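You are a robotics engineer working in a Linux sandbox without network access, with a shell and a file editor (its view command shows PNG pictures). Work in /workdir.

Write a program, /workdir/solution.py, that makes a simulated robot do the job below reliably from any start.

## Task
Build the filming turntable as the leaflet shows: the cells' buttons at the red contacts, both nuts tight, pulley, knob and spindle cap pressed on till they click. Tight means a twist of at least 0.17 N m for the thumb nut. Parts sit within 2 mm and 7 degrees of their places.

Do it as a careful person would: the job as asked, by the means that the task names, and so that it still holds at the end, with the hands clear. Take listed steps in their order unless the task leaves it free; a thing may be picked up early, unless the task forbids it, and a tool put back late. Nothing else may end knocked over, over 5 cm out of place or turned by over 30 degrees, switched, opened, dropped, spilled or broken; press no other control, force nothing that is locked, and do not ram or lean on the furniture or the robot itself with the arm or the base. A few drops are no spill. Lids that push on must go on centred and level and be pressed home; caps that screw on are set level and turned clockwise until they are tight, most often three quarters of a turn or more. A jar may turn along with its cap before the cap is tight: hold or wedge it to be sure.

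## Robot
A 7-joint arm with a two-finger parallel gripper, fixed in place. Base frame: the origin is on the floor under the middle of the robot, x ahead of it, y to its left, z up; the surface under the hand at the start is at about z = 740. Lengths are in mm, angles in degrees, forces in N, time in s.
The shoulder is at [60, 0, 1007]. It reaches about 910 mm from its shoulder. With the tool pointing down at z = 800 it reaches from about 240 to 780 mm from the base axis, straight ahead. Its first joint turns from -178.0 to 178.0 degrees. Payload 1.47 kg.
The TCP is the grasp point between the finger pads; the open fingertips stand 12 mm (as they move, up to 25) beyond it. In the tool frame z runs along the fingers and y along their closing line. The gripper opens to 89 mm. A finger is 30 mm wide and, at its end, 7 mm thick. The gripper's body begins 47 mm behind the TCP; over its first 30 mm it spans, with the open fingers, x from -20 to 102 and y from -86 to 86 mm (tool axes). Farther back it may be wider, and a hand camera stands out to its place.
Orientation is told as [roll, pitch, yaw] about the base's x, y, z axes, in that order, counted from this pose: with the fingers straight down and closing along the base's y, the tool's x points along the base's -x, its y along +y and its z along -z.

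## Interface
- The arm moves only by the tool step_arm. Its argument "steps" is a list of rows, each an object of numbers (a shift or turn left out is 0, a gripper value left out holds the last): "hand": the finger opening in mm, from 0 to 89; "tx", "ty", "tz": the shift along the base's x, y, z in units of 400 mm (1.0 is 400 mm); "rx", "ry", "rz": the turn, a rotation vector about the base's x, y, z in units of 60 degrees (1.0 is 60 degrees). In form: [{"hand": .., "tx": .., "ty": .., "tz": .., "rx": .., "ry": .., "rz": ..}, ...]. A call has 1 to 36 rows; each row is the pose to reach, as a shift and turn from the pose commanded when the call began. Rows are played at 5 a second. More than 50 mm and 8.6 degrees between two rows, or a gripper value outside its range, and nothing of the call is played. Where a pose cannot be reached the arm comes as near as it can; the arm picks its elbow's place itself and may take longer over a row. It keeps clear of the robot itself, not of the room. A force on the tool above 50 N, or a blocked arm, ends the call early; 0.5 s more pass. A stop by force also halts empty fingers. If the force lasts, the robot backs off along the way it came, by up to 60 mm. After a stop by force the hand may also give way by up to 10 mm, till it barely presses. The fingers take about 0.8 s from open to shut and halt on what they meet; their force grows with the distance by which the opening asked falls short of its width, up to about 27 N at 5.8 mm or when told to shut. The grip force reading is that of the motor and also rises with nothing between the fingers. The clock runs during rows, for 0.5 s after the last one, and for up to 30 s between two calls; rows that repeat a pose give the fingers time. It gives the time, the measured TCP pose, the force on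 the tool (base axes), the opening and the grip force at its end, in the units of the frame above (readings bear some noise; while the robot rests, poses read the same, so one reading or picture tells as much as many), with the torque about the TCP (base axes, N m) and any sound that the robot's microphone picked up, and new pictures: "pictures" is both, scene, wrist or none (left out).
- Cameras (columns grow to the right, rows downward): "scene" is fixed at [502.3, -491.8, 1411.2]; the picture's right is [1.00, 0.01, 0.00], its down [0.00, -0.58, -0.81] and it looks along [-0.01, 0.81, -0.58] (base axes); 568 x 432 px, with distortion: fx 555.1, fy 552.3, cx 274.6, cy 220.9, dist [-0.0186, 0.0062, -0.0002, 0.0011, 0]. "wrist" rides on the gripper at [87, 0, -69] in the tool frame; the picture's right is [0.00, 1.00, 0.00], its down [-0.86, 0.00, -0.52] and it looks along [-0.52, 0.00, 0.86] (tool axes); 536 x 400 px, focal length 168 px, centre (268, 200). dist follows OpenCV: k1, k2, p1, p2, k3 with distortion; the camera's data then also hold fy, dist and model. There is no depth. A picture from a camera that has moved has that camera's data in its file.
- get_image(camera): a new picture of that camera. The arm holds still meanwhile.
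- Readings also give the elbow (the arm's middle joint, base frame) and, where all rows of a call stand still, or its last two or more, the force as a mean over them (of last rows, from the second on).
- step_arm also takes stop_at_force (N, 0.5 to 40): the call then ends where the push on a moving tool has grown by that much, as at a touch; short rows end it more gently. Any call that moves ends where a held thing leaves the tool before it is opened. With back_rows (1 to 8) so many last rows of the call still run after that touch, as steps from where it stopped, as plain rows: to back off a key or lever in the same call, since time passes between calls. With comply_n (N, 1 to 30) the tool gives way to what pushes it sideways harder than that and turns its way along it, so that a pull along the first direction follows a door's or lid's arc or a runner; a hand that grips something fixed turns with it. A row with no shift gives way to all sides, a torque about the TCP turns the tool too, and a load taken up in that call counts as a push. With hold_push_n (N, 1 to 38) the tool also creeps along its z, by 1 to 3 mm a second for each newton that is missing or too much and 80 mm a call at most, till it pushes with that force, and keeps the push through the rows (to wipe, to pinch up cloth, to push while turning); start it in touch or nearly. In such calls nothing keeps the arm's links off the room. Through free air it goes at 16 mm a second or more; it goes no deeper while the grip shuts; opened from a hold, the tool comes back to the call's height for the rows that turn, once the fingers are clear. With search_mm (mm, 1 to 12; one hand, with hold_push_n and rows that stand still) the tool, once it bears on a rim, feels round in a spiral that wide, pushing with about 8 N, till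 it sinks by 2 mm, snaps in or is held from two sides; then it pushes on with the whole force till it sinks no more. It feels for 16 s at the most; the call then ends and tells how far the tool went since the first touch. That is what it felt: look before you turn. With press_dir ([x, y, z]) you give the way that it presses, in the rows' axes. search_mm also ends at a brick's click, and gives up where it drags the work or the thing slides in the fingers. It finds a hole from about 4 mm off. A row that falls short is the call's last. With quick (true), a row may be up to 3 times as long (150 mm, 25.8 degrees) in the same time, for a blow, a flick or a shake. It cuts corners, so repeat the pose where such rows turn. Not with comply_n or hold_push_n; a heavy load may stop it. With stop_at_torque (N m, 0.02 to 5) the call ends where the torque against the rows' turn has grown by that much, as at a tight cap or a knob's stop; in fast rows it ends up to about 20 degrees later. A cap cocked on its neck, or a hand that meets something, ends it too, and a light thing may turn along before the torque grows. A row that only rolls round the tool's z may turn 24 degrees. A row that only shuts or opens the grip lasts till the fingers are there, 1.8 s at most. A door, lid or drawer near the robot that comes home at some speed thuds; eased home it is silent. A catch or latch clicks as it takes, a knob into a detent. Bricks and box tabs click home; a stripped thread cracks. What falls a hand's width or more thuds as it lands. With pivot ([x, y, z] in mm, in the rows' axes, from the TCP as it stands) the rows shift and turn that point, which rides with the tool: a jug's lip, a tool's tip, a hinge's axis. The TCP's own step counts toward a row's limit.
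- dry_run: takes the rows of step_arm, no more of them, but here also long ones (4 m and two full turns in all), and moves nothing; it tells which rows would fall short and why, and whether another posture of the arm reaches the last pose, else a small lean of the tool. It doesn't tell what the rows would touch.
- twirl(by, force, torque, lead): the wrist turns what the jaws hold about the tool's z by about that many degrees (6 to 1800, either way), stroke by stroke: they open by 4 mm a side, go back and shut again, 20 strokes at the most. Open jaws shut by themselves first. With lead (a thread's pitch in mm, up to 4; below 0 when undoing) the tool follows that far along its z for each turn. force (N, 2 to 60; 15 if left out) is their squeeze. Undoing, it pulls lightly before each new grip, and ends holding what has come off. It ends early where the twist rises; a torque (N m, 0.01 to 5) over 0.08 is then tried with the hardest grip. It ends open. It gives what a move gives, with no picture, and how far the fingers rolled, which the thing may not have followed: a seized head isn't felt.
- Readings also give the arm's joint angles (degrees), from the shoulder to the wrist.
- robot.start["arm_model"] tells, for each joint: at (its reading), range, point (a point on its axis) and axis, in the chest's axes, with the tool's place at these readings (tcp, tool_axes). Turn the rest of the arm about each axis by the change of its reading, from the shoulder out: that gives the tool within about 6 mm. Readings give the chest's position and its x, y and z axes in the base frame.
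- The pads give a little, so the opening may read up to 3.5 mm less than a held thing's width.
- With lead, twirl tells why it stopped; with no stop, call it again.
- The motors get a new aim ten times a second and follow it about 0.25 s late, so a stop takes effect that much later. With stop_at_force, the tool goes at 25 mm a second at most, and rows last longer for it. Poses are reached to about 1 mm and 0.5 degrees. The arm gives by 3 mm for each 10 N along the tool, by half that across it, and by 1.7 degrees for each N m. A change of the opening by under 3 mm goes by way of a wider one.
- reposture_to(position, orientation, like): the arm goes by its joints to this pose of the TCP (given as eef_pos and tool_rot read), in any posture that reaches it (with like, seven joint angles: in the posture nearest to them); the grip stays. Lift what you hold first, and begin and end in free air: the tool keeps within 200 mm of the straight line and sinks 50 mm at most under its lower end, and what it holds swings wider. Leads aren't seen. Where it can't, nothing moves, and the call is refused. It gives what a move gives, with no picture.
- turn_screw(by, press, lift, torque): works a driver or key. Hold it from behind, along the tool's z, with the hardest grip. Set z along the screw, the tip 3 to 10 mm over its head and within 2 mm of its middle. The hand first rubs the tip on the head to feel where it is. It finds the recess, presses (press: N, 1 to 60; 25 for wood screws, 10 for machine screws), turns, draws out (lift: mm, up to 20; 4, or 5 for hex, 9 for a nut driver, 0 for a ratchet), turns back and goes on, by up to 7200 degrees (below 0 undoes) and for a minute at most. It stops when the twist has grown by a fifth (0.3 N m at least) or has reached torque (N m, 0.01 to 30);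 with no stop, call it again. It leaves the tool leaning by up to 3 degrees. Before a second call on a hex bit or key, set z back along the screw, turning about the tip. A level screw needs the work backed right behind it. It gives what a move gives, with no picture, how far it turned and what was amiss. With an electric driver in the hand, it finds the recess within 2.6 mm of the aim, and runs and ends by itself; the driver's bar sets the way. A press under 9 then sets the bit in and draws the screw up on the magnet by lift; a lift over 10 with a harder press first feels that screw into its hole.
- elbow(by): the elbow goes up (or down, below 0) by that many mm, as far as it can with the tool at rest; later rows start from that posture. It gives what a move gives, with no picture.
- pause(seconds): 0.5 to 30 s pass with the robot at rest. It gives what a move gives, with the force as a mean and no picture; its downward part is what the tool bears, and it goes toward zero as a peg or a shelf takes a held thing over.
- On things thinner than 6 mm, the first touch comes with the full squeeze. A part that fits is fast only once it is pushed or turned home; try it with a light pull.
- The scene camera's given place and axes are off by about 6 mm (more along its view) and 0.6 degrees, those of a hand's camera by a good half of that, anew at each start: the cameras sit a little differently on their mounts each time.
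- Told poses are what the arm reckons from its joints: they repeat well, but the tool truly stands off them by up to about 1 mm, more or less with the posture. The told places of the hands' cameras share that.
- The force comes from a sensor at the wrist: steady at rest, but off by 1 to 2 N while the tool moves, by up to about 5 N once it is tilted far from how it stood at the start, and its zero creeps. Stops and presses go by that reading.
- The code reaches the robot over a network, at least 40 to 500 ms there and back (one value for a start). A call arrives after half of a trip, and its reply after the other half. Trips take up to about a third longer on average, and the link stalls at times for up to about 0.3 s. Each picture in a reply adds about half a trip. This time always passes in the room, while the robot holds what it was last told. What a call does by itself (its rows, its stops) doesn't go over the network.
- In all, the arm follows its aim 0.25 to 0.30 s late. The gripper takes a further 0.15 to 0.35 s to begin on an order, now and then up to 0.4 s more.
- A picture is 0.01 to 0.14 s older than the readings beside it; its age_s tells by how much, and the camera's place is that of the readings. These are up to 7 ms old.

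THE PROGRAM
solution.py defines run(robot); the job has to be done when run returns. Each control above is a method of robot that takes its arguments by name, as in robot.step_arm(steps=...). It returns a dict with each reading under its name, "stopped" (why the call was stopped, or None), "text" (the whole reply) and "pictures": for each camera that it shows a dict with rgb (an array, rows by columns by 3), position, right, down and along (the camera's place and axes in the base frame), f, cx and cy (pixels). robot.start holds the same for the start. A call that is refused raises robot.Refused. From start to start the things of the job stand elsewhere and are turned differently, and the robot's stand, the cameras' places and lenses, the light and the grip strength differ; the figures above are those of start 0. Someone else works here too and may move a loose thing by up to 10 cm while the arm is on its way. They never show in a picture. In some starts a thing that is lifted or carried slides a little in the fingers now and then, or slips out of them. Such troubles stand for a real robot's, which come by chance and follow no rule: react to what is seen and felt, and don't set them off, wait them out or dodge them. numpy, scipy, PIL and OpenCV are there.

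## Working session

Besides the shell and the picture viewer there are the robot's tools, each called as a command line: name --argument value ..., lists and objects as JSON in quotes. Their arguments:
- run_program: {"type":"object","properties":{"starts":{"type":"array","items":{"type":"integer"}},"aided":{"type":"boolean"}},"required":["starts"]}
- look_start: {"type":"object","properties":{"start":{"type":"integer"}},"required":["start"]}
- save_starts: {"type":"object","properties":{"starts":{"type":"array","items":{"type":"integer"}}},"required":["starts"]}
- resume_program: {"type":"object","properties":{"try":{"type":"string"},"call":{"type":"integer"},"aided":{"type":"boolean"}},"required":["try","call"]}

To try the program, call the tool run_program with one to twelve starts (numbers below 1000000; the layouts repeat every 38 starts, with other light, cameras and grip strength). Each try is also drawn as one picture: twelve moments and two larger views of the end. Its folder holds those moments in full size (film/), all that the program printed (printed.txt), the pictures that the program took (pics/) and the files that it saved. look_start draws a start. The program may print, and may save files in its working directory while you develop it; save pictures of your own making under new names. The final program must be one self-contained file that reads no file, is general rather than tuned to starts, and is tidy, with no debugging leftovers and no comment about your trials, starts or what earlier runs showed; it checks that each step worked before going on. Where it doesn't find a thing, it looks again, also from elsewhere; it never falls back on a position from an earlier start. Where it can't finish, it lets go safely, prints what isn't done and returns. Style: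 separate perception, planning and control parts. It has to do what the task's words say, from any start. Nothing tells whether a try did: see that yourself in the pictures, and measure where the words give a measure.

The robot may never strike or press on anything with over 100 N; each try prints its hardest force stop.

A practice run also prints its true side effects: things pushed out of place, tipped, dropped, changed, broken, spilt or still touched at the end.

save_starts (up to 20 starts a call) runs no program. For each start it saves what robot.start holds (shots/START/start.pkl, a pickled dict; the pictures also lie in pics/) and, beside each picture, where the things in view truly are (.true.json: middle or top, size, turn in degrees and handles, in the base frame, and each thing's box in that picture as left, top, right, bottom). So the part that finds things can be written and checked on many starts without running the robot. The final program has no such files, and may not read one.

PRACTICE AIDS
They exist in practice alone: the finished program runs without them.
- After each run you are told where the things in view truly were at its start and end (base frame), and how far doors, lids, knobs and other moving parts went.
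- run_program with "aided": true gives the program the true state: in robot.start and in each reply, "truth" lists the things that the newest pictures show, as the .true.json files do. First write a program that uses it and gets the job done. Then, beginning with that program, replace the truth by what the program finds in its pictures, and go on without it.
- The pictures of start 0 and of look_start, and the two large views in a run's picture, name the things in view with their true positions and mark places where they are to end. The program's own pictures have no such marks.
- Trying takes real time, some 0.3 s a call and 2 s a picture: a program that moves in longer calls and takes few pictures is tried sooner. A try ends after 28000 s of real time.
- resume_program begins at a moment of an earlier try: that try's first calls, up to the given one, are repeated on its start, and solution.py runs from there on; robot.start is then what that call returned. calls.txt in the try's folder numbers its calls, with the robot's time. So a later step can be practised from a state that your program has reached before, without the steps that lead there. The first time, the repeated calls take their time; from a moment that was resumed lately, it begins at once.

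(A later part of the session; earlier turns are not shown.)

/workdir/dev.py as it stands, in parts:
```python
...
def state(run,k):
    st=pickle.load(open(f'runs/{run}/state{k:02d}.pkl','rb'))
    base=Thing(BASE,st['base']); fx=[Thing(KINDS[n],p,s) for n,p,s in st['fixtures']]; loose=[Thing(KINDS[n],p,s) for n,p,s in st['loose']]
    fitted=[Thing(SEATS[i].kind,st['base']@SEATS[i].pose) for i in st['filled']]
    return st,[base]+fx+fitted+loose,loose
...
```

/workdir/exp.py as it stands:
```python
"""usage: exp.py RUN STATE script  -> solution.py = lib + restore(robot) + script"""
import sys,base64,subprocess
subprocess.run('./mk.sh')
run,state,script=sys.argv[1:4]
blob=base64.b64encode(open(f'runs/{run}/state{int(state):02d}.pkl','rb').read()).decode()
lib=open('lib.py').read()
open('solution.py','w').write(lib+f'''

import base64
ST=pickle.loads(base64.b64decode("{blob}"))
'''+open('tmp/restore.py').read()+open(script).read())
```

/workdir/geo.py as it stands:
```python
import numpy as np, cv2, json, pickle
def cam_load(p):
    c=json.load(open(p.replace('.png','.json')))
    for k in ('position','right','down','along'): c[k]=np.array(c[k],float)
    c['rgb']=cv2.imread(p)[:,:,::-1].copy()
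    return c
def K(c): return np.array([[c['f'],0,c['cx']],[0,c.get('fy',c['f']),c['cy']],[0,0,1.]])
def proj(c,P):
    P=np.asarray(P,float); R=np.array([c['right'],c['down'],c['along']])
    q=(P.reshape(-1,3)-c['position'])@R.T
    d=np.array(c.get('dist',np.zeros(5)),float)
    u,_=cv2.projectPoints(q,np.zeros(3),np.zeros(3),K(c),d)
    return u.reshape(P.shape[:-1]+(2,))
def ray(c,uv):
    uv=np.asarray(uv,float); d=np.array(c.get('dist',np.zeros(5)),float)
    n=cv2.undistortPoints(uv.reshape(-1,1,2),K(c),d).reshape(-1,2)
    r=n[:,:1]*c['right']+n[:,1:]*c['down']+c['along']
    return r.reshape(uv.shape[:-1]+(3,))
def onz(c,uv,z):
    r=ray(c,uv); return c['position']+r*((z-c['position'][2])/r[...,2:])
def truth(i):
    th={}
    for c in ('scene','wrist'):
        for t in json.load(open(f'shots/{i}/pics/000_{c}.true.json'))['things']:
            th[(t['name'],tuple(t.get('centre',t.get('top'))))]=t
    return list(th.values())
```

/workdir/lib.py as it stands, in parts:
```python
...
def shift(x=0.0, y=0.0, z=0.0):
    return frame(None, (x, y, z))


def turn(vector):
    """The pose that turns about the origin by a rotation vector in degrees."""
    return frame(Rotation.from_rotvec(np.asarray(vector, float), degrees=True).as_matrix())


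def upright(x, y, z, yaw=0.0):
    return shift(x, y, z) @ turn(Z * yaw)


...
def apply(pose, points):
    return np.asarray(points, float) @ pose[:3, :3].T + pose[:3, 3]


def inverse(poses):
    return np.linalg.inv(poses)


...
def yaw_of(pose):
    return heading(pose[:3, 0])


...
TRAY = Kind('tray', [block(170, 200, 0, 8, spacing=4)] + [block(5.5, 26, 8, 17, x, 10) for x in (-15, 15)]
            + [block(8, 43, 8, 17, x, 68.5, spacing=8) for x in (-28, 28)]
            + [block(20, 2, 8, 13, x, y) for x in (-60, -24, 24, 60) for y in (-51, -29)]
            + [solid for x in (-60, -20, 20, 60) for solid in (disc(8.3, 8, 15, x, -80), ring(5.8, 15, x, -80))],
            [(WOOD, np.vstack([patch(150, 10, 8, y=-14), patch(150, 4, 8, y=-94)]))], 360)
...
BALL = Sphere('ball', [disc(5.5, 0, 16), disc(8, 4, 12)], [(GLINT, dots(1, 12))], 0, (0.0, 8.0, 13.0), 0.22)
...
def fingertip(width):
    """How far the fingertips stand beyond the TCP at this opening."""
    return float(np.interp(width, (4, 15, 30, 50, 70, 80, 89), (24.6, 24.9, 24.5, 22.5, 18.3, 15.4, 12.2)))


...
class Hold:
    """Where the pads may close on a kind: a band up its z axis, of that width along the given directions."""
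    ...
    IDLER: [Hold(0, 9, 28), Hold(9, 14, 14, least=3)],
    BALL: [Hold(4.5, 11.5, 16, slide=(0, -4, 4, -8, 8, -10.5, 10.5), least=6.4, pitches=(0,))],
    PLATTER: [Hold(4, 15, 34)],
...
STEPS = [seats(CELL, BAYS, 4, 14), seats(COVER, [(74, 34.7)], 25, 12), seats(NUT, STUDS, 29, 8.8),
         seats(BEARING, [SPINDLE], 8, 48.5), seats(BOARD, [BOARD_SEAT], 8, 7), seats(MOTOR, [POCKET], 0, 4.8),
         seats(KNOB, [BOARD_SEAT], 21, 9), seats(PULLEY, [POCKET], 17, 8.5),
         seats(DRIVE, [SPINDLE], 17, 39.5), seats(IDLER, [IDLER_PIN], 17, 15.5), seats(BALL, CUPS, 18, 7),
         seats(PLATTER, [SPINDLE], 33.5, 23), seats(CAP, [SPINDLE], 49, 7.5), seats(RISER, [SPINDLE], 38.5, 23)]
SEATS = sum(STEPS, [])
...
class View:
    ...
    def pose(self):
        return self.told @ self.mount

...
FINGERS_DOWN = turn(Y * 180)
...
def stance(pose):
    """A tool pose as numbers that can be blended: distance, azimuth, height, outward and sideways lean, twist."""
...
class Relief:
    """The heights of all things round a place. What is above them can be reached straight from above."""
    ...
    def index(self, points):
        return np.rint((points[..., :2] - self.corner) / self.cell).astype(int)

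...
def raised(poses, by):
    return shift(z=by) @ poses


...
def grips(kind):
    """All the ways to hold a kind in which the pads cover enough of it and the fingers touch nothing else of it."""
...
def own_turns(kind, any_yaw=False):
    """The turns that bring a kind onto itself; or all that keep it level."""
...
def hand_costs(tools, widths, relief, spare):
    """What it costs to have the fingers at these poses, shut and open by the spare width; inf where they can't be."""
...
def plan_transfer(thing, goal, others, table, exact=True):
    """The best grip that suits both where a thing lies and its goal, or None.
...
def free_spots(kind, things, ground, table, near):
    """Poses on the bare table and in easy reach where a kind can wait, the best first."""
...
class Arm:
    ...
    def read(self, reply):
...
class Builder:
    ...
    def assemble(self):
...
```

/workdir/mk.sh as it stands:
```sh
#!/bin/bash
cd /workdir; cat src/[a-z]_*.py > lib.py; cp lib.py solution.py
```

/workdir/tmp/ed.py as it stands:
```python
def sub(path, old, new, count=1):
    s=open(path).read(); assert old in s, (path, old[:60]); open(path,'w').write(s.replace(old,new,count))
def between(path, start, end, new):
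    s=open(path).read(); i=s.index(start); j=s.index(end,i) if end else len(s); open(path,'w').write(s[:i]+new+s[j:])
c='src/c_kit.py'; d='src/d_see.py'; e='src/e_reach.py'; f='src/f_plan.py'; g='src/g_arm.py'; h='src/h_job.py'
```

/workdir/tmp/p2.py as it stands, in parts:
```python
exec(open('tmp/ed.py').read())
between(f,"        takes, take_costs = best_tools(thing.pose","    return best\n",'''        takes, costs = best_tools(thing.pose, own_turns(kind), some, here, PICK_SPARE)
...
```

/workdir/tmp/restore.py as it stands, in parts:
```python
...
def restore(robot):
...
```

```bash
cd /workdir; cut -c1-200 runs/025_start134/log.txt
```

```text
     259.1 P0 [473.7 402.8 843.5] w 88.9 0.0 F [ 0.2 -0.6 -0.1] T [0.07 0.04 0.  ] 
== thumb nut 259.1 call 0
     261.9 P1 [469.9 185.6 813. ] w 88.9 0.1 F [ 0.3 -0.2  0. ] T [0.02 0.07 0.  ] 
     263.9 P2 [438.1 244.6 813. ] w 88.9 0.1 F [ 0.1 -0.2 -0.4] T [ 0.03  0.04 -0.01] 
  seen thumb nut [540.36 195.96 741.1 ] [ 0.06 -0.38  0.  ] 0.75 0
  seen ball [540.02 204.59 753.79] [0.21 0.   0.53] 0.32 0
  seen thumb nut [530.15 255.2  741.1 ] [ 0.11 -0.57  0.  ] 0.8 0
  plan 0.53 [534.94  28.49 767.73   0.     0.     1.51] [674.24  44.68 806.73   0.     0.    43.9 ] [ 0.   -0.   26.63] 25
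     266.6 P3 [529.8 255.1 795.8] w 46.8 0.1 F [ 0.2 -0.3  0. ] T [ 0.03  0.04 -0.01] 
  last look 0.95 0.89
  TRUTH thumb nut [-0.21  0.75 -1.1 ] yaw -17 tilt 0
     268.4  [529.9 255.1 795.8] w 32.8 0.0 F [ 0.3 -0.2  0. ] T [ 0.02  0.06 -0.01] 
     271.6  [530.4 255.7 767.3] w 32.8 0.1 F [ 0.5 -0.2  0.1] T [0.03 0.09 0.  ] 
     273.1 P4 [530.4 255.6 767.3] w 24.5 25.9 F [ 0.3 -0.4 -0.1] T [0.02 0.07 0.  ] 
  gripped [-0.43  0.07 -0.43] width 24.5 25
     274.9  [530.1 255.5 787.7] w 24.5 25.8 F [ 0.3 -0.5 -0.7] T [ 0.06  0.06 -0.01] 
     278.9 P5 [539.2 474.1 829.2] w 24.5 26.0 F [ 0.3 -0.3 -0.2] T [0.04 0.06 0.  ] 
  slide 0.0 0 0.59 still [0.59] best 0.0 0 0.59
  TRUTH thumb nut [ 1.    0.92 -1.  ] yaw -16 tilt 1
  shows base [0.77 0.96] [ 0.04 -0.16  0.  ]
  base [-0.08 -0.32 -0.17] -0.09 [0.77]
     280.7  [539.2 474.3 819.9] w 24.5 26.1 F [ 0.4 -0.6 -0.4] T [ 0.08  0.08 -0.01] 
     282.9  [539.6 474.2 812.3] w 24.5 25.9 F [ 0.6 -0.3 -0.2] T [ 0.05  0.02 -0.01] stopped in row 8: the force on the tool changed by as much as was aske
  depth [-0.05  0.76  6.  ] []
     284.2  [539.  474.1 816.2] w 24.5 25.2 F [ 0.4 -0.5 -0.6] T [ 0.06  0.08 -0.01] 
  PULL 0 [ 0.4 -0.5 -0.6] 3.9
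     285.2  [539.2 474.1 813. ] w 24.5 25.8 F [ 0.3 -0.4 -0.3] T [0.04 0.07 0.  ] 
     286.3  [539.3 474.2 812.6] w 24.5 25.8 F [-2.  -2.   0.5] T [ 0.03  0.02 -0.01] 
     287.6  [539.3 474.2 812.6] w 24.5 25.6 F [ 1.6  1.1 -5.7] T [ 0.09 -0.01 -0.03] 
  PULL 20 [ 1.6  1.1 -5.7] 1.1
     288.6  [539.3 474.2 812.6] w 24.5 25.9 F [-0.9 -1.1 -1.4] T [ 0.01  0.02 -0.02] 
     289.7  [539.2 474.4 812.5] w 24.5 25.7 F [-2.  -1.3 -0.3] T [0.01 0.14 0.02] 
     290.9  [539.2 474.4 812.5] w 24.5 25.7 F [-1.8 -0.3 -6.5] T [ 0.09  0.13 -0.03] 
  PULL 40 [-1.8 -0.3 -6.5] 1.0
     292.0  [539.3 474.4 812.5] w 24.5 26.4 F [-4.1 -2.4 -2.6] T [ 0.02  0.18 -0.01] 
     293.3  [539.2 474.4 812.1] w 24.5 26.2 F [-4.2 -2.6 -2.2] T [0.04 0.24 0.02] 
     294.5  [539.3 474.4 812.1] w 24.5 25.7 F [-2.5 -0.8 -6.9] T [0.07 0.1  0.  ] 
  PULL 60 [-2.5 -0.8 -6.9] 0.6
     295.6  [539.3 474.4 812.1] w 24.5 25.9 F [-4.5 -2.7 -2.7] T [0.02 0.13 0.01] 
     296.5  [539.2 474.5 812.1] w 24.5 25.7 F [-5.  -2.4 -2.2] T [0.   0.2  0.02] 
     297.7  [539.2 474.5 812.1] w 24.1 25.7 F [-3.  -0.7 -7.2] T [ 0.09  0.05 -0.03] 
  PULL 75 [-3.  -0.7 -7.2] 0.6
     298.8  [539.2 474.5 812.1] w 24.1 25.4 F [-5.  -2.6 -2.9] T [ 0.    0.12 -0.03] 
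     300.1  [539.2 474.7 811.9] w 24.1 25.6 F [-3.3 -0.5 -3.5] T [-0.02  0.25  0.  ] 
     301.3  [539.2 474.7 811.9] w 24.1 25.8 F [-1.5  1.4 -7.8] T [0.   0.17 0.01] 
  PULL 120 [-1.5  1.4 -7.8] 0.4
     302.4  [539.2 474.7 811.9] w 24.1 25.5 F [-3.4 -0.5 -3.6] T [-0.05  0.24 -0.02] 
     303.7  [539.3 474.8 811.7] w 24.1 25.8 F [-3.6 -0.9 -3.3] T [-0.04  0.05  0.02] 
     305.0  [539.3 474.8 811.7] w 24.1 26.1 F [-1.2  2.  -9.3] T [ 0.1  -0.01  0.02] 
  PULL 165 [-1.2  2.  -9.3] 0.2
     306.1  [539.3 474.8 811.7] w 24.1 25.6 F [-4.  -0.7 -3.5] T [0.04 0.05 0.01] 
```

```bash
cd /workdir; export OMP_NUM_THREADS=1 OPENBLAS_NUM_THREADS=1; ./mk.sh; cat dev.py | head -60; cat tmp/restore.py; ls runs/023_start150/*.pkl; grep -n '^==' runs/023_start150/log.txt | tail -5; tmp/sm.sh 023_start150
```

```text
from lib import *
import pickle,time,cv2
from tmp.ds import load,SETS
from tmp.crop import grid
np.set_printoptions(precision=2,suppress=True,linewidth=160)
def views_of(path):
    D=load(path); mount=np.eye(4); V=[]
    for d in D:
        v=View(d['pic'],d['pose'],d['width'],mount); v.rgb=d['pic']['rgb']; v.tag=d['tag']; V.append(v)
    return V
def zoom(view,at,half,n=300,things=(),gain=1.0):
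    eye=view.pose[:3,3]; at=np.array(at,float); z=at-eye; d=norm(z); z=z/d
    up=-view.pose[:3,1]; x=unit(np.cross(z,up)); y=np.cross(z,x)
    g=(np.arange(n)+.5)/n*2*half-half; u,v=np.meshgrid(g,g)
    m=view.project(at+u[...,None]*x+v[...,None]*y).astype(np.float32)
    im=cv2.remap(np.ascontiguousarray(view.rgb[:,:,::-1]),m,None,cv2.INTER_LANCZOS4)
    if gain!=1: im=cv2.convertScaleAbs(im,alpha=gain)
    for t in things:
        P=apply(t.pose,view.outline(t.kind,t.pose)[0]); q=P-eye; q=q*(d/(q@z))[:,None]
        for a,b in zip((q@x+half)/2/half*n-.5,(q@y+half)/2/half*n-.5): cv2.circle(im,(int(a*16),int(b*16)),12,(255,0,255),-1,cv2.LINE_AA,4)
    return im
def mvals(m): return np.concatenate([m[:3,3],turn_between(np.eye(4),m)])
NAMES={'small motor':MOTOR,'idler wheel':IDLER,'thrust bearing':BEARING,'drive wheel':DRIVE,'steel ball':BALL,'cell cover':COVER,'control board':BOARD,'turntable platter':PLATTER,'walnut riser':RISER,'drive pulley':PULLEY,'teal cell':CELL,'turntable base':BASE}
def calibrated(s):
    V=views_of(SETS[s]); m,b=pickle.load(open('tmp/cal.pkl','rb'))[s]; V[0].mount[:]=m
    return V,b
def close6():
    V=views_of('runs/009_start6/data.pkl'); b=calibrate(upright(378,449,740,-46),V[:5]); return V,b
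import glob,json
def pic_view(path,mount,width=89):
    from geo import cam_load
    c=cam_load(path); told=frame(np.column_stack([c[k] for k in('right','down','along')]),c['position'])
    s,co=0.5191,0.8547
    cam=frame(np.column_stack([(0,1,0),(-co,0,-s),(-s,0,co)]),(87,0,-69))
    v=View(c,told@inverse(cam),width,mount); v.rgb=c['rgb']; v.tag=path[-13:-10]; return v
def close24():
    m=nudge(np.eye(4),[0.3,2.7,4.0,0,0.17,-0.3]); return {int(p[-13:-10]):pic_view(p,m) for p in sorted(glob.glob('runs/005_start24/pics/*wrist.png'))}
KINDS={k.name:k for k in list(KIT)+[BASE,TRAY,LEAFLET]}
def inv(s): return [Thing(KINDS[n],p,sc) for n,p,sc in pickle.load(open(f'tmp/inv{s}.pkl','rb'))]
def state(run,k):
    st=pickle.load(open(f'runs/{run}/state{k:02d}.pkl','rb'))
    base=Thing(BASE,st['base']); fx=[Thing(KINDS[n],p,s) for n,p,s in st['fixtures']]; loose=[Thing(KINDS[n],p,s) for n,p,s in st['loose']]
    fitted=[Thing(SEATS[i].kind,st['base']@SEATS[i].pose) for i in st['filled']]
    return st,[base]+fx+fitted+loose,loose
def pics_between(run,t0,t1):
    out=[]
    for p in sorted(glob.glob(f'runs/{run}/pics/*_wrist.json')):
        j=json.load(open(p)); out.append((int(p[-14:-11]),j.get('time')))
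    return out
KINDS={k.name:k for k in list(KIT)+[BASE,TRAY,LEAFLET]}
def restore(robot):
    if 'wrist' not in (robot.start.get('pictures') or {}):
        robot.start=dict(robot.start); robot.start['pictures']=robot.get_image(camera='wrist')['pictures']
    b=Builder(robot); n=b.bench
    b.arm.mount[:]=ST['mount']; n.table=ST['table']; n.base=Thing(BASE,ST['base'])
    n.fixtures=[Thing(KINDS[k],p,s) for k,p,s in ST['fixtures']]; n.loose=[Thing(KINDS[k],p,s) for k,p,s in ST['loose']]
    n.filled=[SEATS[k] for k in ST['filled']]
    n.ground=ST.get('ground',NO_LOAD)
    return b
runs/023_start150/state00.pkl
runs/023_start150/state01.pkl
runs/023_start150/state02.pkl
runs/023_start150/state03.pkl
runs/023_start150/state04.pkl
runs/023_start150/state05.pkl
runs/023_start150/state06.pkl
runs/023_start150/state07.pkl
runs/023_start150/state08.pkl
runs/023_start150/state09.pkl
runs/023_start150/state10.pkl
runs/023_start150/state11.pkl
runs/023_start150/state12.pkl
runs/023_start150/state13.pkl
runs/023_start150/state14.pkl
runs/023_start150/state15.pkl
588:== idler wheel 1128.0 call 326
618:== ball 1172.2 call 340
646:== ball 1216.4 call 354
674:== ball 1259.2 call 368
702:== ball 1301.2 call 382
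### 023_start150 table 739.5  grip 27.5
   | RAW out of reach, approached as far as the arm can: row 1
  cover 208.6 call 54 | draw
  thumb nut 279.4 call 75 | !! trouble the thumb nut is no longer where it was call 78 ; not there [555.06 159.36 739.5 ] ; N2223:64s,28s,29s,0s stops4
  thumb nut 583.2 call 160 | N2202:25s,14s,1s,0s stops4
  thrust bearing 846.9 call 229 | d[0.36, 0.14, 21.5]
  motor 941.6 call 258 | peck [0.9 0. 0. ] 5.13 ; peck [0.45 0.78 0. ] 6.03 ; peck [-0.45 0.78 0. ] 5.83 ; peck [-0.9 0. 0. ] 5.83 ; peck [-0.45 -0.78 0. ] 6.03
  ball 1216.4 call 354 | ex[-0.11, -1.28, -5.8] -0.01/0.48
  ball 1259.2 call 368 | d[0.35, 1.68, 4.0]
  ball 1301.2 call 382 | move aside ball ; !! trouble the ball cannot be taken where it lies call 386 ; not there [434.9 213.13 757.44] ; not there [595.35 -64.07 739.5 ] ; move aside ball ; !! trouble the ball cannot be taken where it lies call 425 ; not there [433.57 213.98 758.83] ; not there [595.73 -63.86 739.5 ] ; move aside ball ; !! trouble the ball cannot be taken where it lies call 464 ; not there [433.66 213.86 758.39] ; move aside ball ; !! trouble the ball cannot be taken where it lies call 511 ; not there [435.97 212.2 739.5 ] ; not there [168.98 487.77 739.5 ] ; move aside ball ; !! trouble the ball cannot be taken where it lies call 550 ; not there [433.99 214. 758.43] ; move aside ball ; !! trouble the ball cannot be taken where it lies call 587
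```

```bash
cd /workdir; export OMP_NUM_THREADS=1 OPENBLAS_NUM_THREADS=1; cat > tmp/b1.py <<'E'
from dev import *
st,things,loose=state('023_start150',15)
for t in loose: print(t.kind.name,t.position,round(t.score,2))
ball=[t for t in loose if t.kind is BALL][0]
others=[t for t in things if t is not ball]
tray=[t for t in things if t.kind is TRAY][0]
print('in tray frame',apply(inverse(tray.pose),ball.position), stance(ball.pose))
for seat in SEATS:
    if seat.kind is BALL and SEATS.index(seat) not in st['filled']:
        t0=time.time(); p=plan_transfer(ball,st['base']@raised(seat.pose,4),others,st['table']); print(p and (p.cost,stance(ball.pose@p.tool)),time.time()-t0)
spots=free_spots(BALL,things,st['ground'],st['table'],ball.position)[:60:12]
for s in spots[:2]:
    t0=time.time(); p=plan_transfer(ball,s,others,st['table'],False); print(p and (p.cost,stance(ball.pose@p.tool)),time.time()-t0)
print(len(grips(BALL)),len(own_turns(BALL)))
E
python tmp/b1.py; sed -n 702,730p runs/023_start150/log.txt | cut -c1-160
```

```text
platter [384.34 640.98 739.5 ] 0.86
riser [226.78 593.71 739.5 ] 0.83
spindle cap [478.66 375.36 739.5 ] 0.78
ball [702.1  368.13 739.5 ] 0.2
in tray frame [-89.77  54.36   0.  ] [740.15  29.83 739.5    0.     0.   -29.83]
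None 1.4983620643615723
None 1.3897778987884521
None 1.3219635486602783
42 936
== ball 1301.2 call 382
     1305.8 P134 [643.9 296.6 813.2] w 88.8 0.0 F [ 0.5 -0.2  0.4] T [ 0.03  0.06 -0.01] 
     1308.1 P135 [610.8 355.7 813.3] w 88.8 0.0 F [0.3 0.  0.4] T [-0.01  0.05  0.  ] 
  seen ball [700.84 371.   739.5 ] [-1.26  2.87  0.  ] 0.39 0
  move aside ball
     1314.6 P136 [642.9 299.3 813.6] w 88.8 0.0 F [0.2 0.1 0.3] T [-0.03  0.03  0.  ] 
     1317.0 P137 [609.1 357.8 813.8] w 88.8 0.1 F [ 0.1 -0.1  0.2] T [ 0.    0.01 -0.01] 
  seen ball [701.1  370.92 739.5 ] [ 0.25 -0.09  0.  ] 0.41 0
!! trouble the ball cannot be taken where it lies call 386
     1326.9  [609.5 358.4 843.4] w 88.8 0.1 F [ 0.2 -0.2  0.4] T [0.03 0.03 0.  ] 
     1329.2 P138 [528.6 405.4 870.2] w 88.8 0.1 F [0.4 0.1 0.5] T [-0.02  0.06  0.  ] 
     1331.8 P139 [468.8 466.3 870.3] w 88.8 0.0 F [ 0.3 -0.1  0.3] T [ 0.01  0.04 -0.01] 
  shows base [0.81 0.91] [-0.32 -0.01  0.  ]
     1335.7 P140 [212.1 675.6 827.7] w 88.8 0.0 F [0.1 0.  0.8] T [-0.06  0.01 -0.01] 
     1338.5 P141 [ 99.1 554.6 827.3] w 88.8 0.1 F [0.1 0.  0.4] T [-0.03  0.02 -0.01] 
     1341.1 P142 [167.2 421.  827.9] w 88.8 0.1 F [0.  0.4 0.4] T [-0.08  0.01 -0.01] 
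     1343.7 P143 [285.4 335.5 827.9] w 88.8 0.0 F [0.1 0.2 0.6] T [-0.06  0.03 -0.01] 
     1346.6 P144 [370.1 207.4 827.7] w 88.8 0.1 F [0.4 0.5 0.9] T [-0.11  0.1  -0.02] 
     1349.2 P145 [497.9 128.5 827.3] w 88.8 0.0 F [0.5 0.2 0.6] T [-0.05  0.11  0.  ] 
     1352.0 P146 [593.4   1.1 827.4] w 88.8 0.0 F [0.3 0.3 0.4] T [-0.04  0.06 -0.02] 
     1354.8 P147 [763.9  53.  827.4] w 88.8 0.0 F [-0.1  0.1  0.7] T [-0.03  0.05 -0.01] 
     1357.4 P148 [857.1 176.7 827.2] w 88.8 0.0 F [ 0.3 -0.2  0.4] T [0.02 0.08 0.01] 
     1360.2 P149 [667.6 184.9 827.8] w 88.8 0.1 F [0.4 0.3 0.6] T [-0.06  0.1  -0.02] 
     1363.1 P150 [776.8 312.9 827.6] w 88.8 0.0 F [0.2 0.3 0.7] T [-0.07  0.07 -0.02] 
     1366.1 P151 [553.  294.  827.5] w 88.8 0.0 F [0.1 0.  0.7] T [-0.02  0.05 -0.01] 
     1368.7 P152 [660.2 397.3 828. ] w 88.8 0.1 F [ 0.2 -0.2  0.7] T [-0.01  0.05  0.01] 
     1371.7 P153 [447.6 383.5 827.4] w 88.8 0.0 F [-0.1  0.   0.6] T [-0.03  0.01 -0.01] 
     1374.4 P154 [541.4 516.1 827.5] w 88.8 0.1 F [0.  0.2 0.8] T [-0.07  0.03 -0.01] 
     1377.4 P155 [339.  496.3 828. ] w 88.8 0.1 F [0.3 0.1 0.6] T [-0.06  0.07  0.  ] 
```

```bash
cd /workdir; export OMP_NUM_THREADS=1 OPENBLAS_NUM_THREADS=1; cat > tmp/b2.py <<'E'
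from dev import *
import lib
st,things,loose=state('023_start150',15)
ball=[t for t in loose if t.kind is BALL][0]
ball.pose=upright(701.1,370.92,739.5)
others=[t for t in things if t is not ball]
tray=[t for t in things if t.kind is TRAY][0]
print('in tray frame',apply(inverse(tray.pose),ball.position), stance(ball.pose), yaw_of(tray.pose))
R=Relief(others,st['table'],ball.position)
mid=ball.position+Z*8
res=[]
for depth in (2,2.5,3,3.5,4,5):
  tools=[];ways=[]
  for yaw,roll,pitch,slide in itertools.product(range(0,360,15),range(-21,22,7),range(-48,49,8),(0,-4,4,-8,8,-10.5,10.5)):
    ways.append((yaw,roll,pitch,slide))
    tools.append(shift(*mid)@turn(Z*yaw)@turn(X*roll)@turn(Y*pitch)@FINGERS_DOWN@shift(-slide,0,depth-fingertip(16)))
  tools=np.array(tools)
  for spare in (8,5):
    c=hand_costs(tools,np.full(len(tools),16),R,spare)
    k=np.argsort(c)[:4]
    print(depth,spare,np.isfinite(c).sum(),[(ways[i],round(c[i],1)) for i in k if np.isfinite(c[i])])
print([(round((inverse(g.tool)@[0,0,8,1])[0],1),round(fingertip(16)-(inverse(g.tool)@[0,0,8,1])[2],1),round(g.cost,1)) for g in grips(BALL)])
E
python tmp/b2.py; python - <<'E'
import geo
for t in geo.truth(36): print(t['name'],t['centre'])
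E
```

```text
in tray frame [-92.5   55.51   0.  ] [740.67  30.05 739.5    0.     0.   -30.05] -47.29235834646659
2 8 12 [((135, 0, 32, -10.5), np.float64(4.0)), ((135, -7, 0, 10.5), np.float64(4.5)), ((315, 7, 0, -10.5), np.float64(4.6)), ((135, -7, -8, 10.5), np.float64(4.8))]
2 5 17 [((135, 0, 32, -10.5), np.float64(4.0)), ((135, -7, 0, 10.5), np.float64(4.5)), ((315, 7, 0, -10.5), np.float64(4.6)), ((135, -7, -8, 10.5), np.float64(4.8))]
2.5 8 8 [((135, -7, 0, 10.5), np.float64(4.5)), ((315, 7, 0, -10.5), np.float64(4.6)), ((135, -7, -8, 10.5), np.float64(4.8)), ((135, 0, 32, -8), np.float64(4.8))]
2.5 5 10 [((135, -7, 0, 10.5), np.float64(4.5)), ((315, 7, 0, -10.5), np.float64(4.6)), ((135, -7, -8, 10.5), np.float64(4.8)), ((135, 0, 32, -8), np.float64(4.8))]
3 8 4 [((135, -7, 0, 10.5), np.float64(4.5)), ((315, 7, 0, -10.5), np.float64(4.6)), ((135, -7, -8, 10.5), np.float64(4.8)), ((315, 7, 8, -10.5), np.float64(4.9))]
3 5 6 [((135, -7, 0, 10.5), np.float64(4.5)), ((315, 7, 0, -10.5), np.float64(4.6)), ((135, -7, -8, 10.5), np.float64(4.8)), ((315, 7, 8, -10.5), np.float64(4.9))]
3.5 8 4 [((135, -7, 0, 10.5), np.float64(4.5)), ((315, 7, 0, -10.5), np.float64(4.6)), ((135, -7, -8, 10.5), np.float64(5.6)), ((315, 7, 8, -10.5), np.float64(5.7))]
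3.5 5 4 [((135, -7, 0, 10.5), np.float64(4.5)), ((315, 7, 0, -10.5), np.float64(4.6)), ((135, -7, -8, 10.5), np.float64(4.8)), ((315, 7, 8, -10.5), np.float64(4.9))]
4 8 4 [((135, -7, 0, 10.5), np.float64(4.5)), ((315, 7, 0, -10.5), np.float64(4.6)), ((135, -7, -8, 10.5), np.float64(5.6)), ((315, 7, 8, -10.5), np.float64(5.7))]
4 5 4 [((135, -7, 0, 10.5), np.float64(4.5)), ((315, 7, 0, -10.5), np.float64(4.6)), ((135, -7, -8, 10.5), np.float64(5.6)), ((315, 7, 8, -10.5), np.float64(5.7))]
5 8 2 [((135, -7, 0, 10.5), np.float64(5.3)), ((315, 7, 0, -10.5), np.float64(5.4))]
5 5 2 [((135, -7, 0, 10.5), np.float64(5.3)), ((315, 7, 0, -10.5), np.float64(5.4))]
[(np.float64(0.0), np.float64(3.7), np.float64(0.9)), (np.float64(0.0), np.float64(4.2), np.float64(0.7)), (np.float64(0.0), np.float64(4.6), np.float64(0.6)), (np.float64(0.0), np.float64(5.1), np.float64(0.5)), (np.float64(0.0), np.float64(5.5), np.float64(0.4)), (np.float64(0.0), np.float64(8.0), np.float64(0.1)), (np.float64(-4.0), np.float64(3.7), np.float64(1.3)), (np.float64(-4.0), np.float64(4.2), np.float64(1.1)), (np.float64(-4.0), np.float64(4.6), np.float64(1.0)), (np.float64(-4.0), np.float64(5.1), np.float64(0.9)), (np.float64(-4.0), np.float64(5.5), np.float64(0.8)), (np.float64(-4.0), np.float64(8.0), np.float64(0.5)), (np.float64(4.0), np.float64(3.7), np.float64(1.3)), (np.float64(4.0), np.float64(4.2), np.float64(1.1)), (np.float64(4.0), np.float64(4.6), np.float64(1.0)), (np.float64(4.0), np.float64(5.1), np.float64(0.9)), (np.float64(4.0), np.float64(5.5), np.float64(0.8)), (np.float64(4.0), np.float64(8.0), np.float64(0.5)), (np.float64(-8.0), np.float64(3.7), np.float64(1.7)), (np.float64(-8.0), np.float64(4.2), np.float64(1.5)), (np.float64(-8.0), np.float64(4.6), np.float64(1.4)), (np.float64(-8.0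), np.float64(5.1), np.float64(1.3)), (np.float64(-8.0), np.float64(5.5), np.float64(1.2)), (np.float64(-8.0), np.float64(8.0), np.float64(0.9)), (np.float64(8.0), np.float64(3.7), np.float64(1.7)), (np.float64(8.0), np.float64(4.2), np.float64(1.5)), (np.float64(8.0), np.float64(4.6), np.float64(1.4)), (np.float64(8.0), np.float64(5.1), np.float64(1.3)), (np.float64(8.0), np.float64(5.5), np.float64(1.2)), (np.float64(8.0), np.float64(8.0), np.float64(0.9)), (np.float64(-10.5), np.float64(3.7), np.float64(1.9)), (np.float64(-10.5), np.float64(4.2), np.float64(1.7)), (np.float64(-10.5), np.float64(4.6), np.float64(1.6)), (np.float64(-10.5), np.float64(5.1), np.float64(1.6)), (np.float64(-10.5), np.float64(5.5), np.float64(1.5)), (np.float64(-10.5), np.float64(8.0), np.float64(1.1)), (np.float64(10.5), np.float64(3.7), np.float64(1.9)), (np.float64(10.5), np.float64(4.2), np.float64(1.7)), (np.float64(10.5), np.float64(4.6), np.float64(1.6)), (np.float64(10.5), np.float64(5.1), np.float64(1.6)), (np.float64(10.5), np.float64(5.5), np.float64(1.5)), (np.float64(10.5), np.float64(8.0), np.float64(1.1))]
turntable base [562.0, 494.0, 773.0]
small motor [400.0, 346.0, 752.0]
idler wheel [271.0, 548.0, 747.0]
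thrust bearing [258.0, 681.0, 744.0]
drive wheel [323.0, 475.0, 748.0]
steel ball [739.0, 98.0, 748.0]
steel ball [702.0, 370.0, 748.0]
steel ball [520.0, 230.0, 748.0]
steel ball [606.0, 296.0, 748.0]
cell cover [775.0, 311.0, 759.0]
control board [618.0, 147.0, 751.0]
turntable platter [386.0, 640.0, 747.0]
walnut riser [227.0, 593.0, 757.0]
drive pulley [455.0, 442.0, 746.0]
teal cell [667.0, 268.0, 757.0]
teal cell [724.0, 206.0, 757.0]
```

```bash
cd /workdir; export OMP_NUM_THREADS=1 OPENBLAS_NUM_THREADS=1; python - <<'E'
exec(open('tmp/ed.py').read())
sub(c,"""least=6.4, pitches=(0,))],""","""least=6.4, pitches=(0,)),
           Hold(6, 10, 16, slide=(-9, 9, -11, 11), pitches=(0,))],""")
E
./mk.sh; sed -i 's/^others=/ball.pose=upright(*map(float,sys.argv[1:3]),739.5)\nothers=/; 1i import sys' tmp/b1.py; for p in "701.1 370.92" "702.1 368.13" "702 370" "701.5 369.5"; do python tmp/b1.py $p | tail -5; done; cat > tmp/x6.py <<'E'
def run(robot):
    b=restore(robot)
    STEPS[:]=STEPS[:11]
    b.assemble()
E
python exp.py 023_start150 15 tmp/x6.py
```

```text
in tray frame [-92.5   55.51   0.  ] [740.67  30.05 739.5    0.     0.   -30.05]
(np.float64(6.396302008307478), array([735.53,  30.79, 768.52,   6.79,   1.72, -75.79])) 3.8542404174804688
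(np.float64(6.385613055300978), array([735.53,  30.79, 768.52,   6.79,   1.72, -75.79])) 3.0689704418182373
(np.float64(6.385055681828676), array([735.53,  30.79, 768.52,   6.79,   1.72, -75.79])) 2.8932430744171143
66 936
in tray frame [-89.77  54.36   0.  ] [740.14  29.83 739.5    0.     0.   -29.83]
None 2.3816559314727783
None 2.111855983734131
None 2.105039358139038
66 936
in tray frame [-91.21  55.55   0.  ] [740.99  29.96 739.5    0.     0.   -29.96]
(np.float64(9.546911123844719), array([735.69,  30.73, 768.64,   6.78,   1.73, -75.73])) 2.3918251991271973
(np.float64(9.47247013574753), array([735.74,  30.73, 768.22,   6.78,   1.73, -75.73])) 2.2996249198913574
(np.float64(9.47191301136238), array([735.74,  30.73, 768.22,   6.78,   1.73, -75.73])) 3.040734052658081
66 936
in tray frame [-91.19  54.85   0.  ] [740.31  29.94 739.5    0.     0.   -29.94]
(np.float64(9.546843193326556), array([735.01,  30.72, 768.64,   6.78,   1.73, -75.72])) 3.8516170978546143
(np.float64(9.472402214502297), array([735.06,  30.72, 768.22,   6.78,   1.73, -75.72])) 4.439795255661011
(np.float64(9.471845090117148), array([735.06,  30.72, 768.22,   6.78,   1.73, -75.72])) 3.449120044708252
66 936
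```

resume_program --try "023_start150" --call 382 --aided true

```text
start 150: the program ran to its end; ended at 1345 s after 14 calls; force stops 0; side effects: none; picture: runs/026_start150/film.png
truly, at the start (base frame, mm): turntable base middle [562.0, 494.0, 773.0], turned -48.0 degrees; small motor middle [400.0, 346.0, 752.0], turned 119.0 degrees; idler wheel middle [271.0, 548.0, 747.0], turned -41.0 degrees; thrust bearing middle [258.0, 681.0, 744.0], turned 176.0 degrees; drive wheel middle [323.0, 475.0, 748.0], turned -26.0 degrees; steel ball middle [739.0, 98.0, 748.0], turned -16.0 degrees; steel ball middle [702.0, 370.0, 748.0], turned -47.0 degrees; steel ball middle [520.0, 230.0, 748.0], turned 62.0 degrees; steel ball middle [606.0, 296.0, 748.0], turned 53.0 degrees; cell cover middle [775.0, 311.0, 759.0], turned -47.0 degrees; control board middle [618.0, 147.0, 751.0], turned 62.0 degrees; turntable platter middle [386.0, 640.0, 747.0], turned -45.0 degrees; walnut riser middle [227.0, 593.0, 757.0], turned 36.0 degrees; drive pulley middle [455.0, 442.0, 746.0], turned 113.0 degrees; teal cell middle [667.0, 268.0, 757.0], turned -47.0 degrees; teal cell middle [724.0, 206.0, 757.0], turned -47.0 degrees
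truly, at the end (base frame, mm): turntable base middle [561.0, 494.0, 773.0], turned -48.0 degrees; small motor middle [568.0, 487.0, 762.0], turned 132.0 degrees; idler wheel middle [555.0, 502.0, 774.0], turned 0.0 degrees; drive wheel middle [526.0, 534.0, 775.0], turned -44.0 degrees; steel ball middle [529.0, 589.0, 776.0], turned 29.0 degrees; steel ball middle [523.0, 479.0, 776.0], turned 41.0 degrees; steel ball middle [581.0, 531.0, 776.0], turned 73.0 degrees; steel ball middle [471.0, 537.0, 776.0], turned 153.0 degrees; cell cover middle [637.0, 462.0, 777.0], turned -48.0 degrees; control board middle [586.0, 410.0, 769.0], turned -48.0 degrees; turntable platter middle [386.0, 640.0, 747.0], turned -45.0 degrees; walnut riser middle [227.0, 593.0, 757.0], turned 36.0 degrees; drive pulley middle [568.0, 487.0, 773.0], turned -161.0 degrees; teal cell middle [626.0, 452.0, 763.0], turned -48.0 degrees; thumb nut middle [607.0, 495.0, 785.0], turned 4.0 degrees; thumb nut middle [666.0, 429.0, 785.0], turned -53.0 degrees
```

```bash
cd /workdir; export OMP_NUM_THREADS=1 OPENBLAS_NUM_THREADS=1; ./mk.sh; grep -v '^     ' runs/026_start150/log.txt | cut -c1-170; cat tmp/m2.py; (python tmp/m2.py 023_start114 023_start146 023_start150 023_start139 023_start134 > tmp/m2a.txt 2>&1 &  python tmp/m2.py 023_start125 023_start132 023_start117 023_start148 023_start129 > tmp/m2b.txt 2>&1; wait); cat tmp/m2a.txt tmp/m2b.txt | cut -c1-250
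```

```text
== ball 1301.2 call 0
  seen ball [700.88 371.28 739.5 ] [-1.22  3.15  0.  ] 0.34 0
  plan 3.9 [735.53  30.82 768.52   6.79   1.71 -75.82] [656.04  46.17 800.67  -0.     0.    -4.23] [10.5   0.97 29.11] 16
  last look 0.59 0.34
  TRUTH steel ball [ 1.09 -1.24  0.5 ] yaw -47 tilt 0
  gripped [ 0.42  0.84 -0.84] width 16.0 16
  slide 0.0 0 0.59 still [0.59] best 1.5 0 0.63
  TRUTH steel ball [-0.5  -1.89  1.64] yaw -47 tilt 19
  shows base [0.72 0.94] [-0.7  -0.27  0.  ]
  base [-0.11 -0.2   0.06] -0.06 [0.65]
  depth [-0.41  0.61  3.77] []
  base [-0.12  0.2   0.11] 0.02 [0.69 0.72]
  examined [ 0.12 -0.71 -0.02] -0.0 score 0.58 nominal 0.49
  TRUTH steel ball [ 1.73 -0.05  0.5 ] yaw 89 tilt 14
import sys,resource,importlib.util,os; sys.path.insert(0,'.')
from tmp.c1 import *
import geo,lib
rss=lambda: resource.getrusage(resource.RUSAGE_SELF).ru_maxrss//1024
class A: pass
def bench_of(run):
    L=open(f'runs/{run}/log.txt').read()
    m=re.search(r'^table ([\d.]+) base \[(.*?)\] (\S+)',L,re.M); table=float(m[1]); pos=[float(x) for x in m[2].split()]
    n=9 if int(run[:3])>=20 else 7
    mount=np.eye(4); V=run_views(run,mount,n+10)
    cache=f'runs/{run}/cal.pkl'
    if os.path.exists(cache): mount[:],pose=pickle.load(open(cache,'rb'))
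    else:
        pose=calibrate(upright(*pos[:2],table,float(m[3])),[V[k] for k in list(range(2,n))+[1]]).pose; pickle.dump((mount,pose),open(cache,'wb'))
    b=Bench(A()); b.table=table; b.base=Thing(BASE,pose); tour=[V[k] for k in range(n,n+10)]; b.tour=lambda *a:tour
    return b
if __name__=='__main__':
  for run in sys.argv[1:]:
    try: b=bench_of(run)
    except Exception as ex: print(run,'skip',repr(ex)[:50]); continue
    t=time.process_time(); b.survey(); t=time.process_time()-t
    lay=int(run.split('start')[1])%38; T=geo.truth(lay); bad=[]
    for x in T:
        k=NAMES.get(x['name']) or next((k for k in KIT if k.name.split()[-1] in x['name']),None)
        if k in KIT and 'centre' in x:
            if not any(l.kind is k and norm(l.position[:2]-x['centre'][:2])<5 for l in b.loose): bad.append(k.name)
    print(run,'t %.0f'%t,'rss',rss(),'n',len(b.loose),[f.kind.name for f in b.fixtures],'unmatched truth',bad,'low',[(l.kind.name,round(float(l.score),2)) for l in b.loose if l.score<.5],'missing',[k.name for k in KIT if b.missing(k)],flush=True)
023_start114 t 50 rss 319 n 19 ['leaflet', 'tray'] unmatched truth [] low [('ball', 0.4)] missing []
023_start146 t 55 rss 330 n 19 ['leaflet', 'tray'] unmatched truth [] low [('ball', 0.4), ('ball', 0.31), ('ball', 0.25)] missing []
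023_start150 t 56 rss 337 n 19 ['leaflet', 'tray'] unmatched truth [] low [('ball', 0.34)] missing []
023_start139 t 58 rss 339 n 19 ['leaflet', 'tray'] unmatched truth [] low [('thumb nut', 0.32), ('motor', 0.5)] missing []
023_start134 t 58 rss 341 n 19 ['leaflet', 'tray'] unmatched truth [] low [('thumb nut', 0.45), ('ball', 0.44), ('ball', 0.39)] missing []
023_start125 t 52 rss 322 n 19 ['leaflet', 'tray'] unmatched truth [] low [('ball', 0.5)] missing []
023_start132 t 49 rss 333 n 19 ['leaflet', 'tray'] unmatched truth [] low [('motor', 0.49), ('ball', 0.44), ('ball', 0.34), ('ball', 0.33)] missing []
023_start117 t 60 rss 336 n 19 ['leaflet', 'tray'] unmatched truth [] low [('ball', 0.46), ('ball', 0.41), ('ball', 0.38)] missing []
023_start148 t 65 rss 336 n 19 ['leaflet', 'tray'] unmatched truth [] low [('ball', 0.46)] missing []
023_start129 t 58 rss 336 n 19 ['leaflet', 'tray'] unmatched truth [] low [('ball', 0.49), ('ball', 0.46), ('ball', 0.44), ('ball', 0.33)] missing []
```

```bash
cd /workdir; ./mk.sh; cp -r src tmp/src_old6
```

```text
(no output)
```

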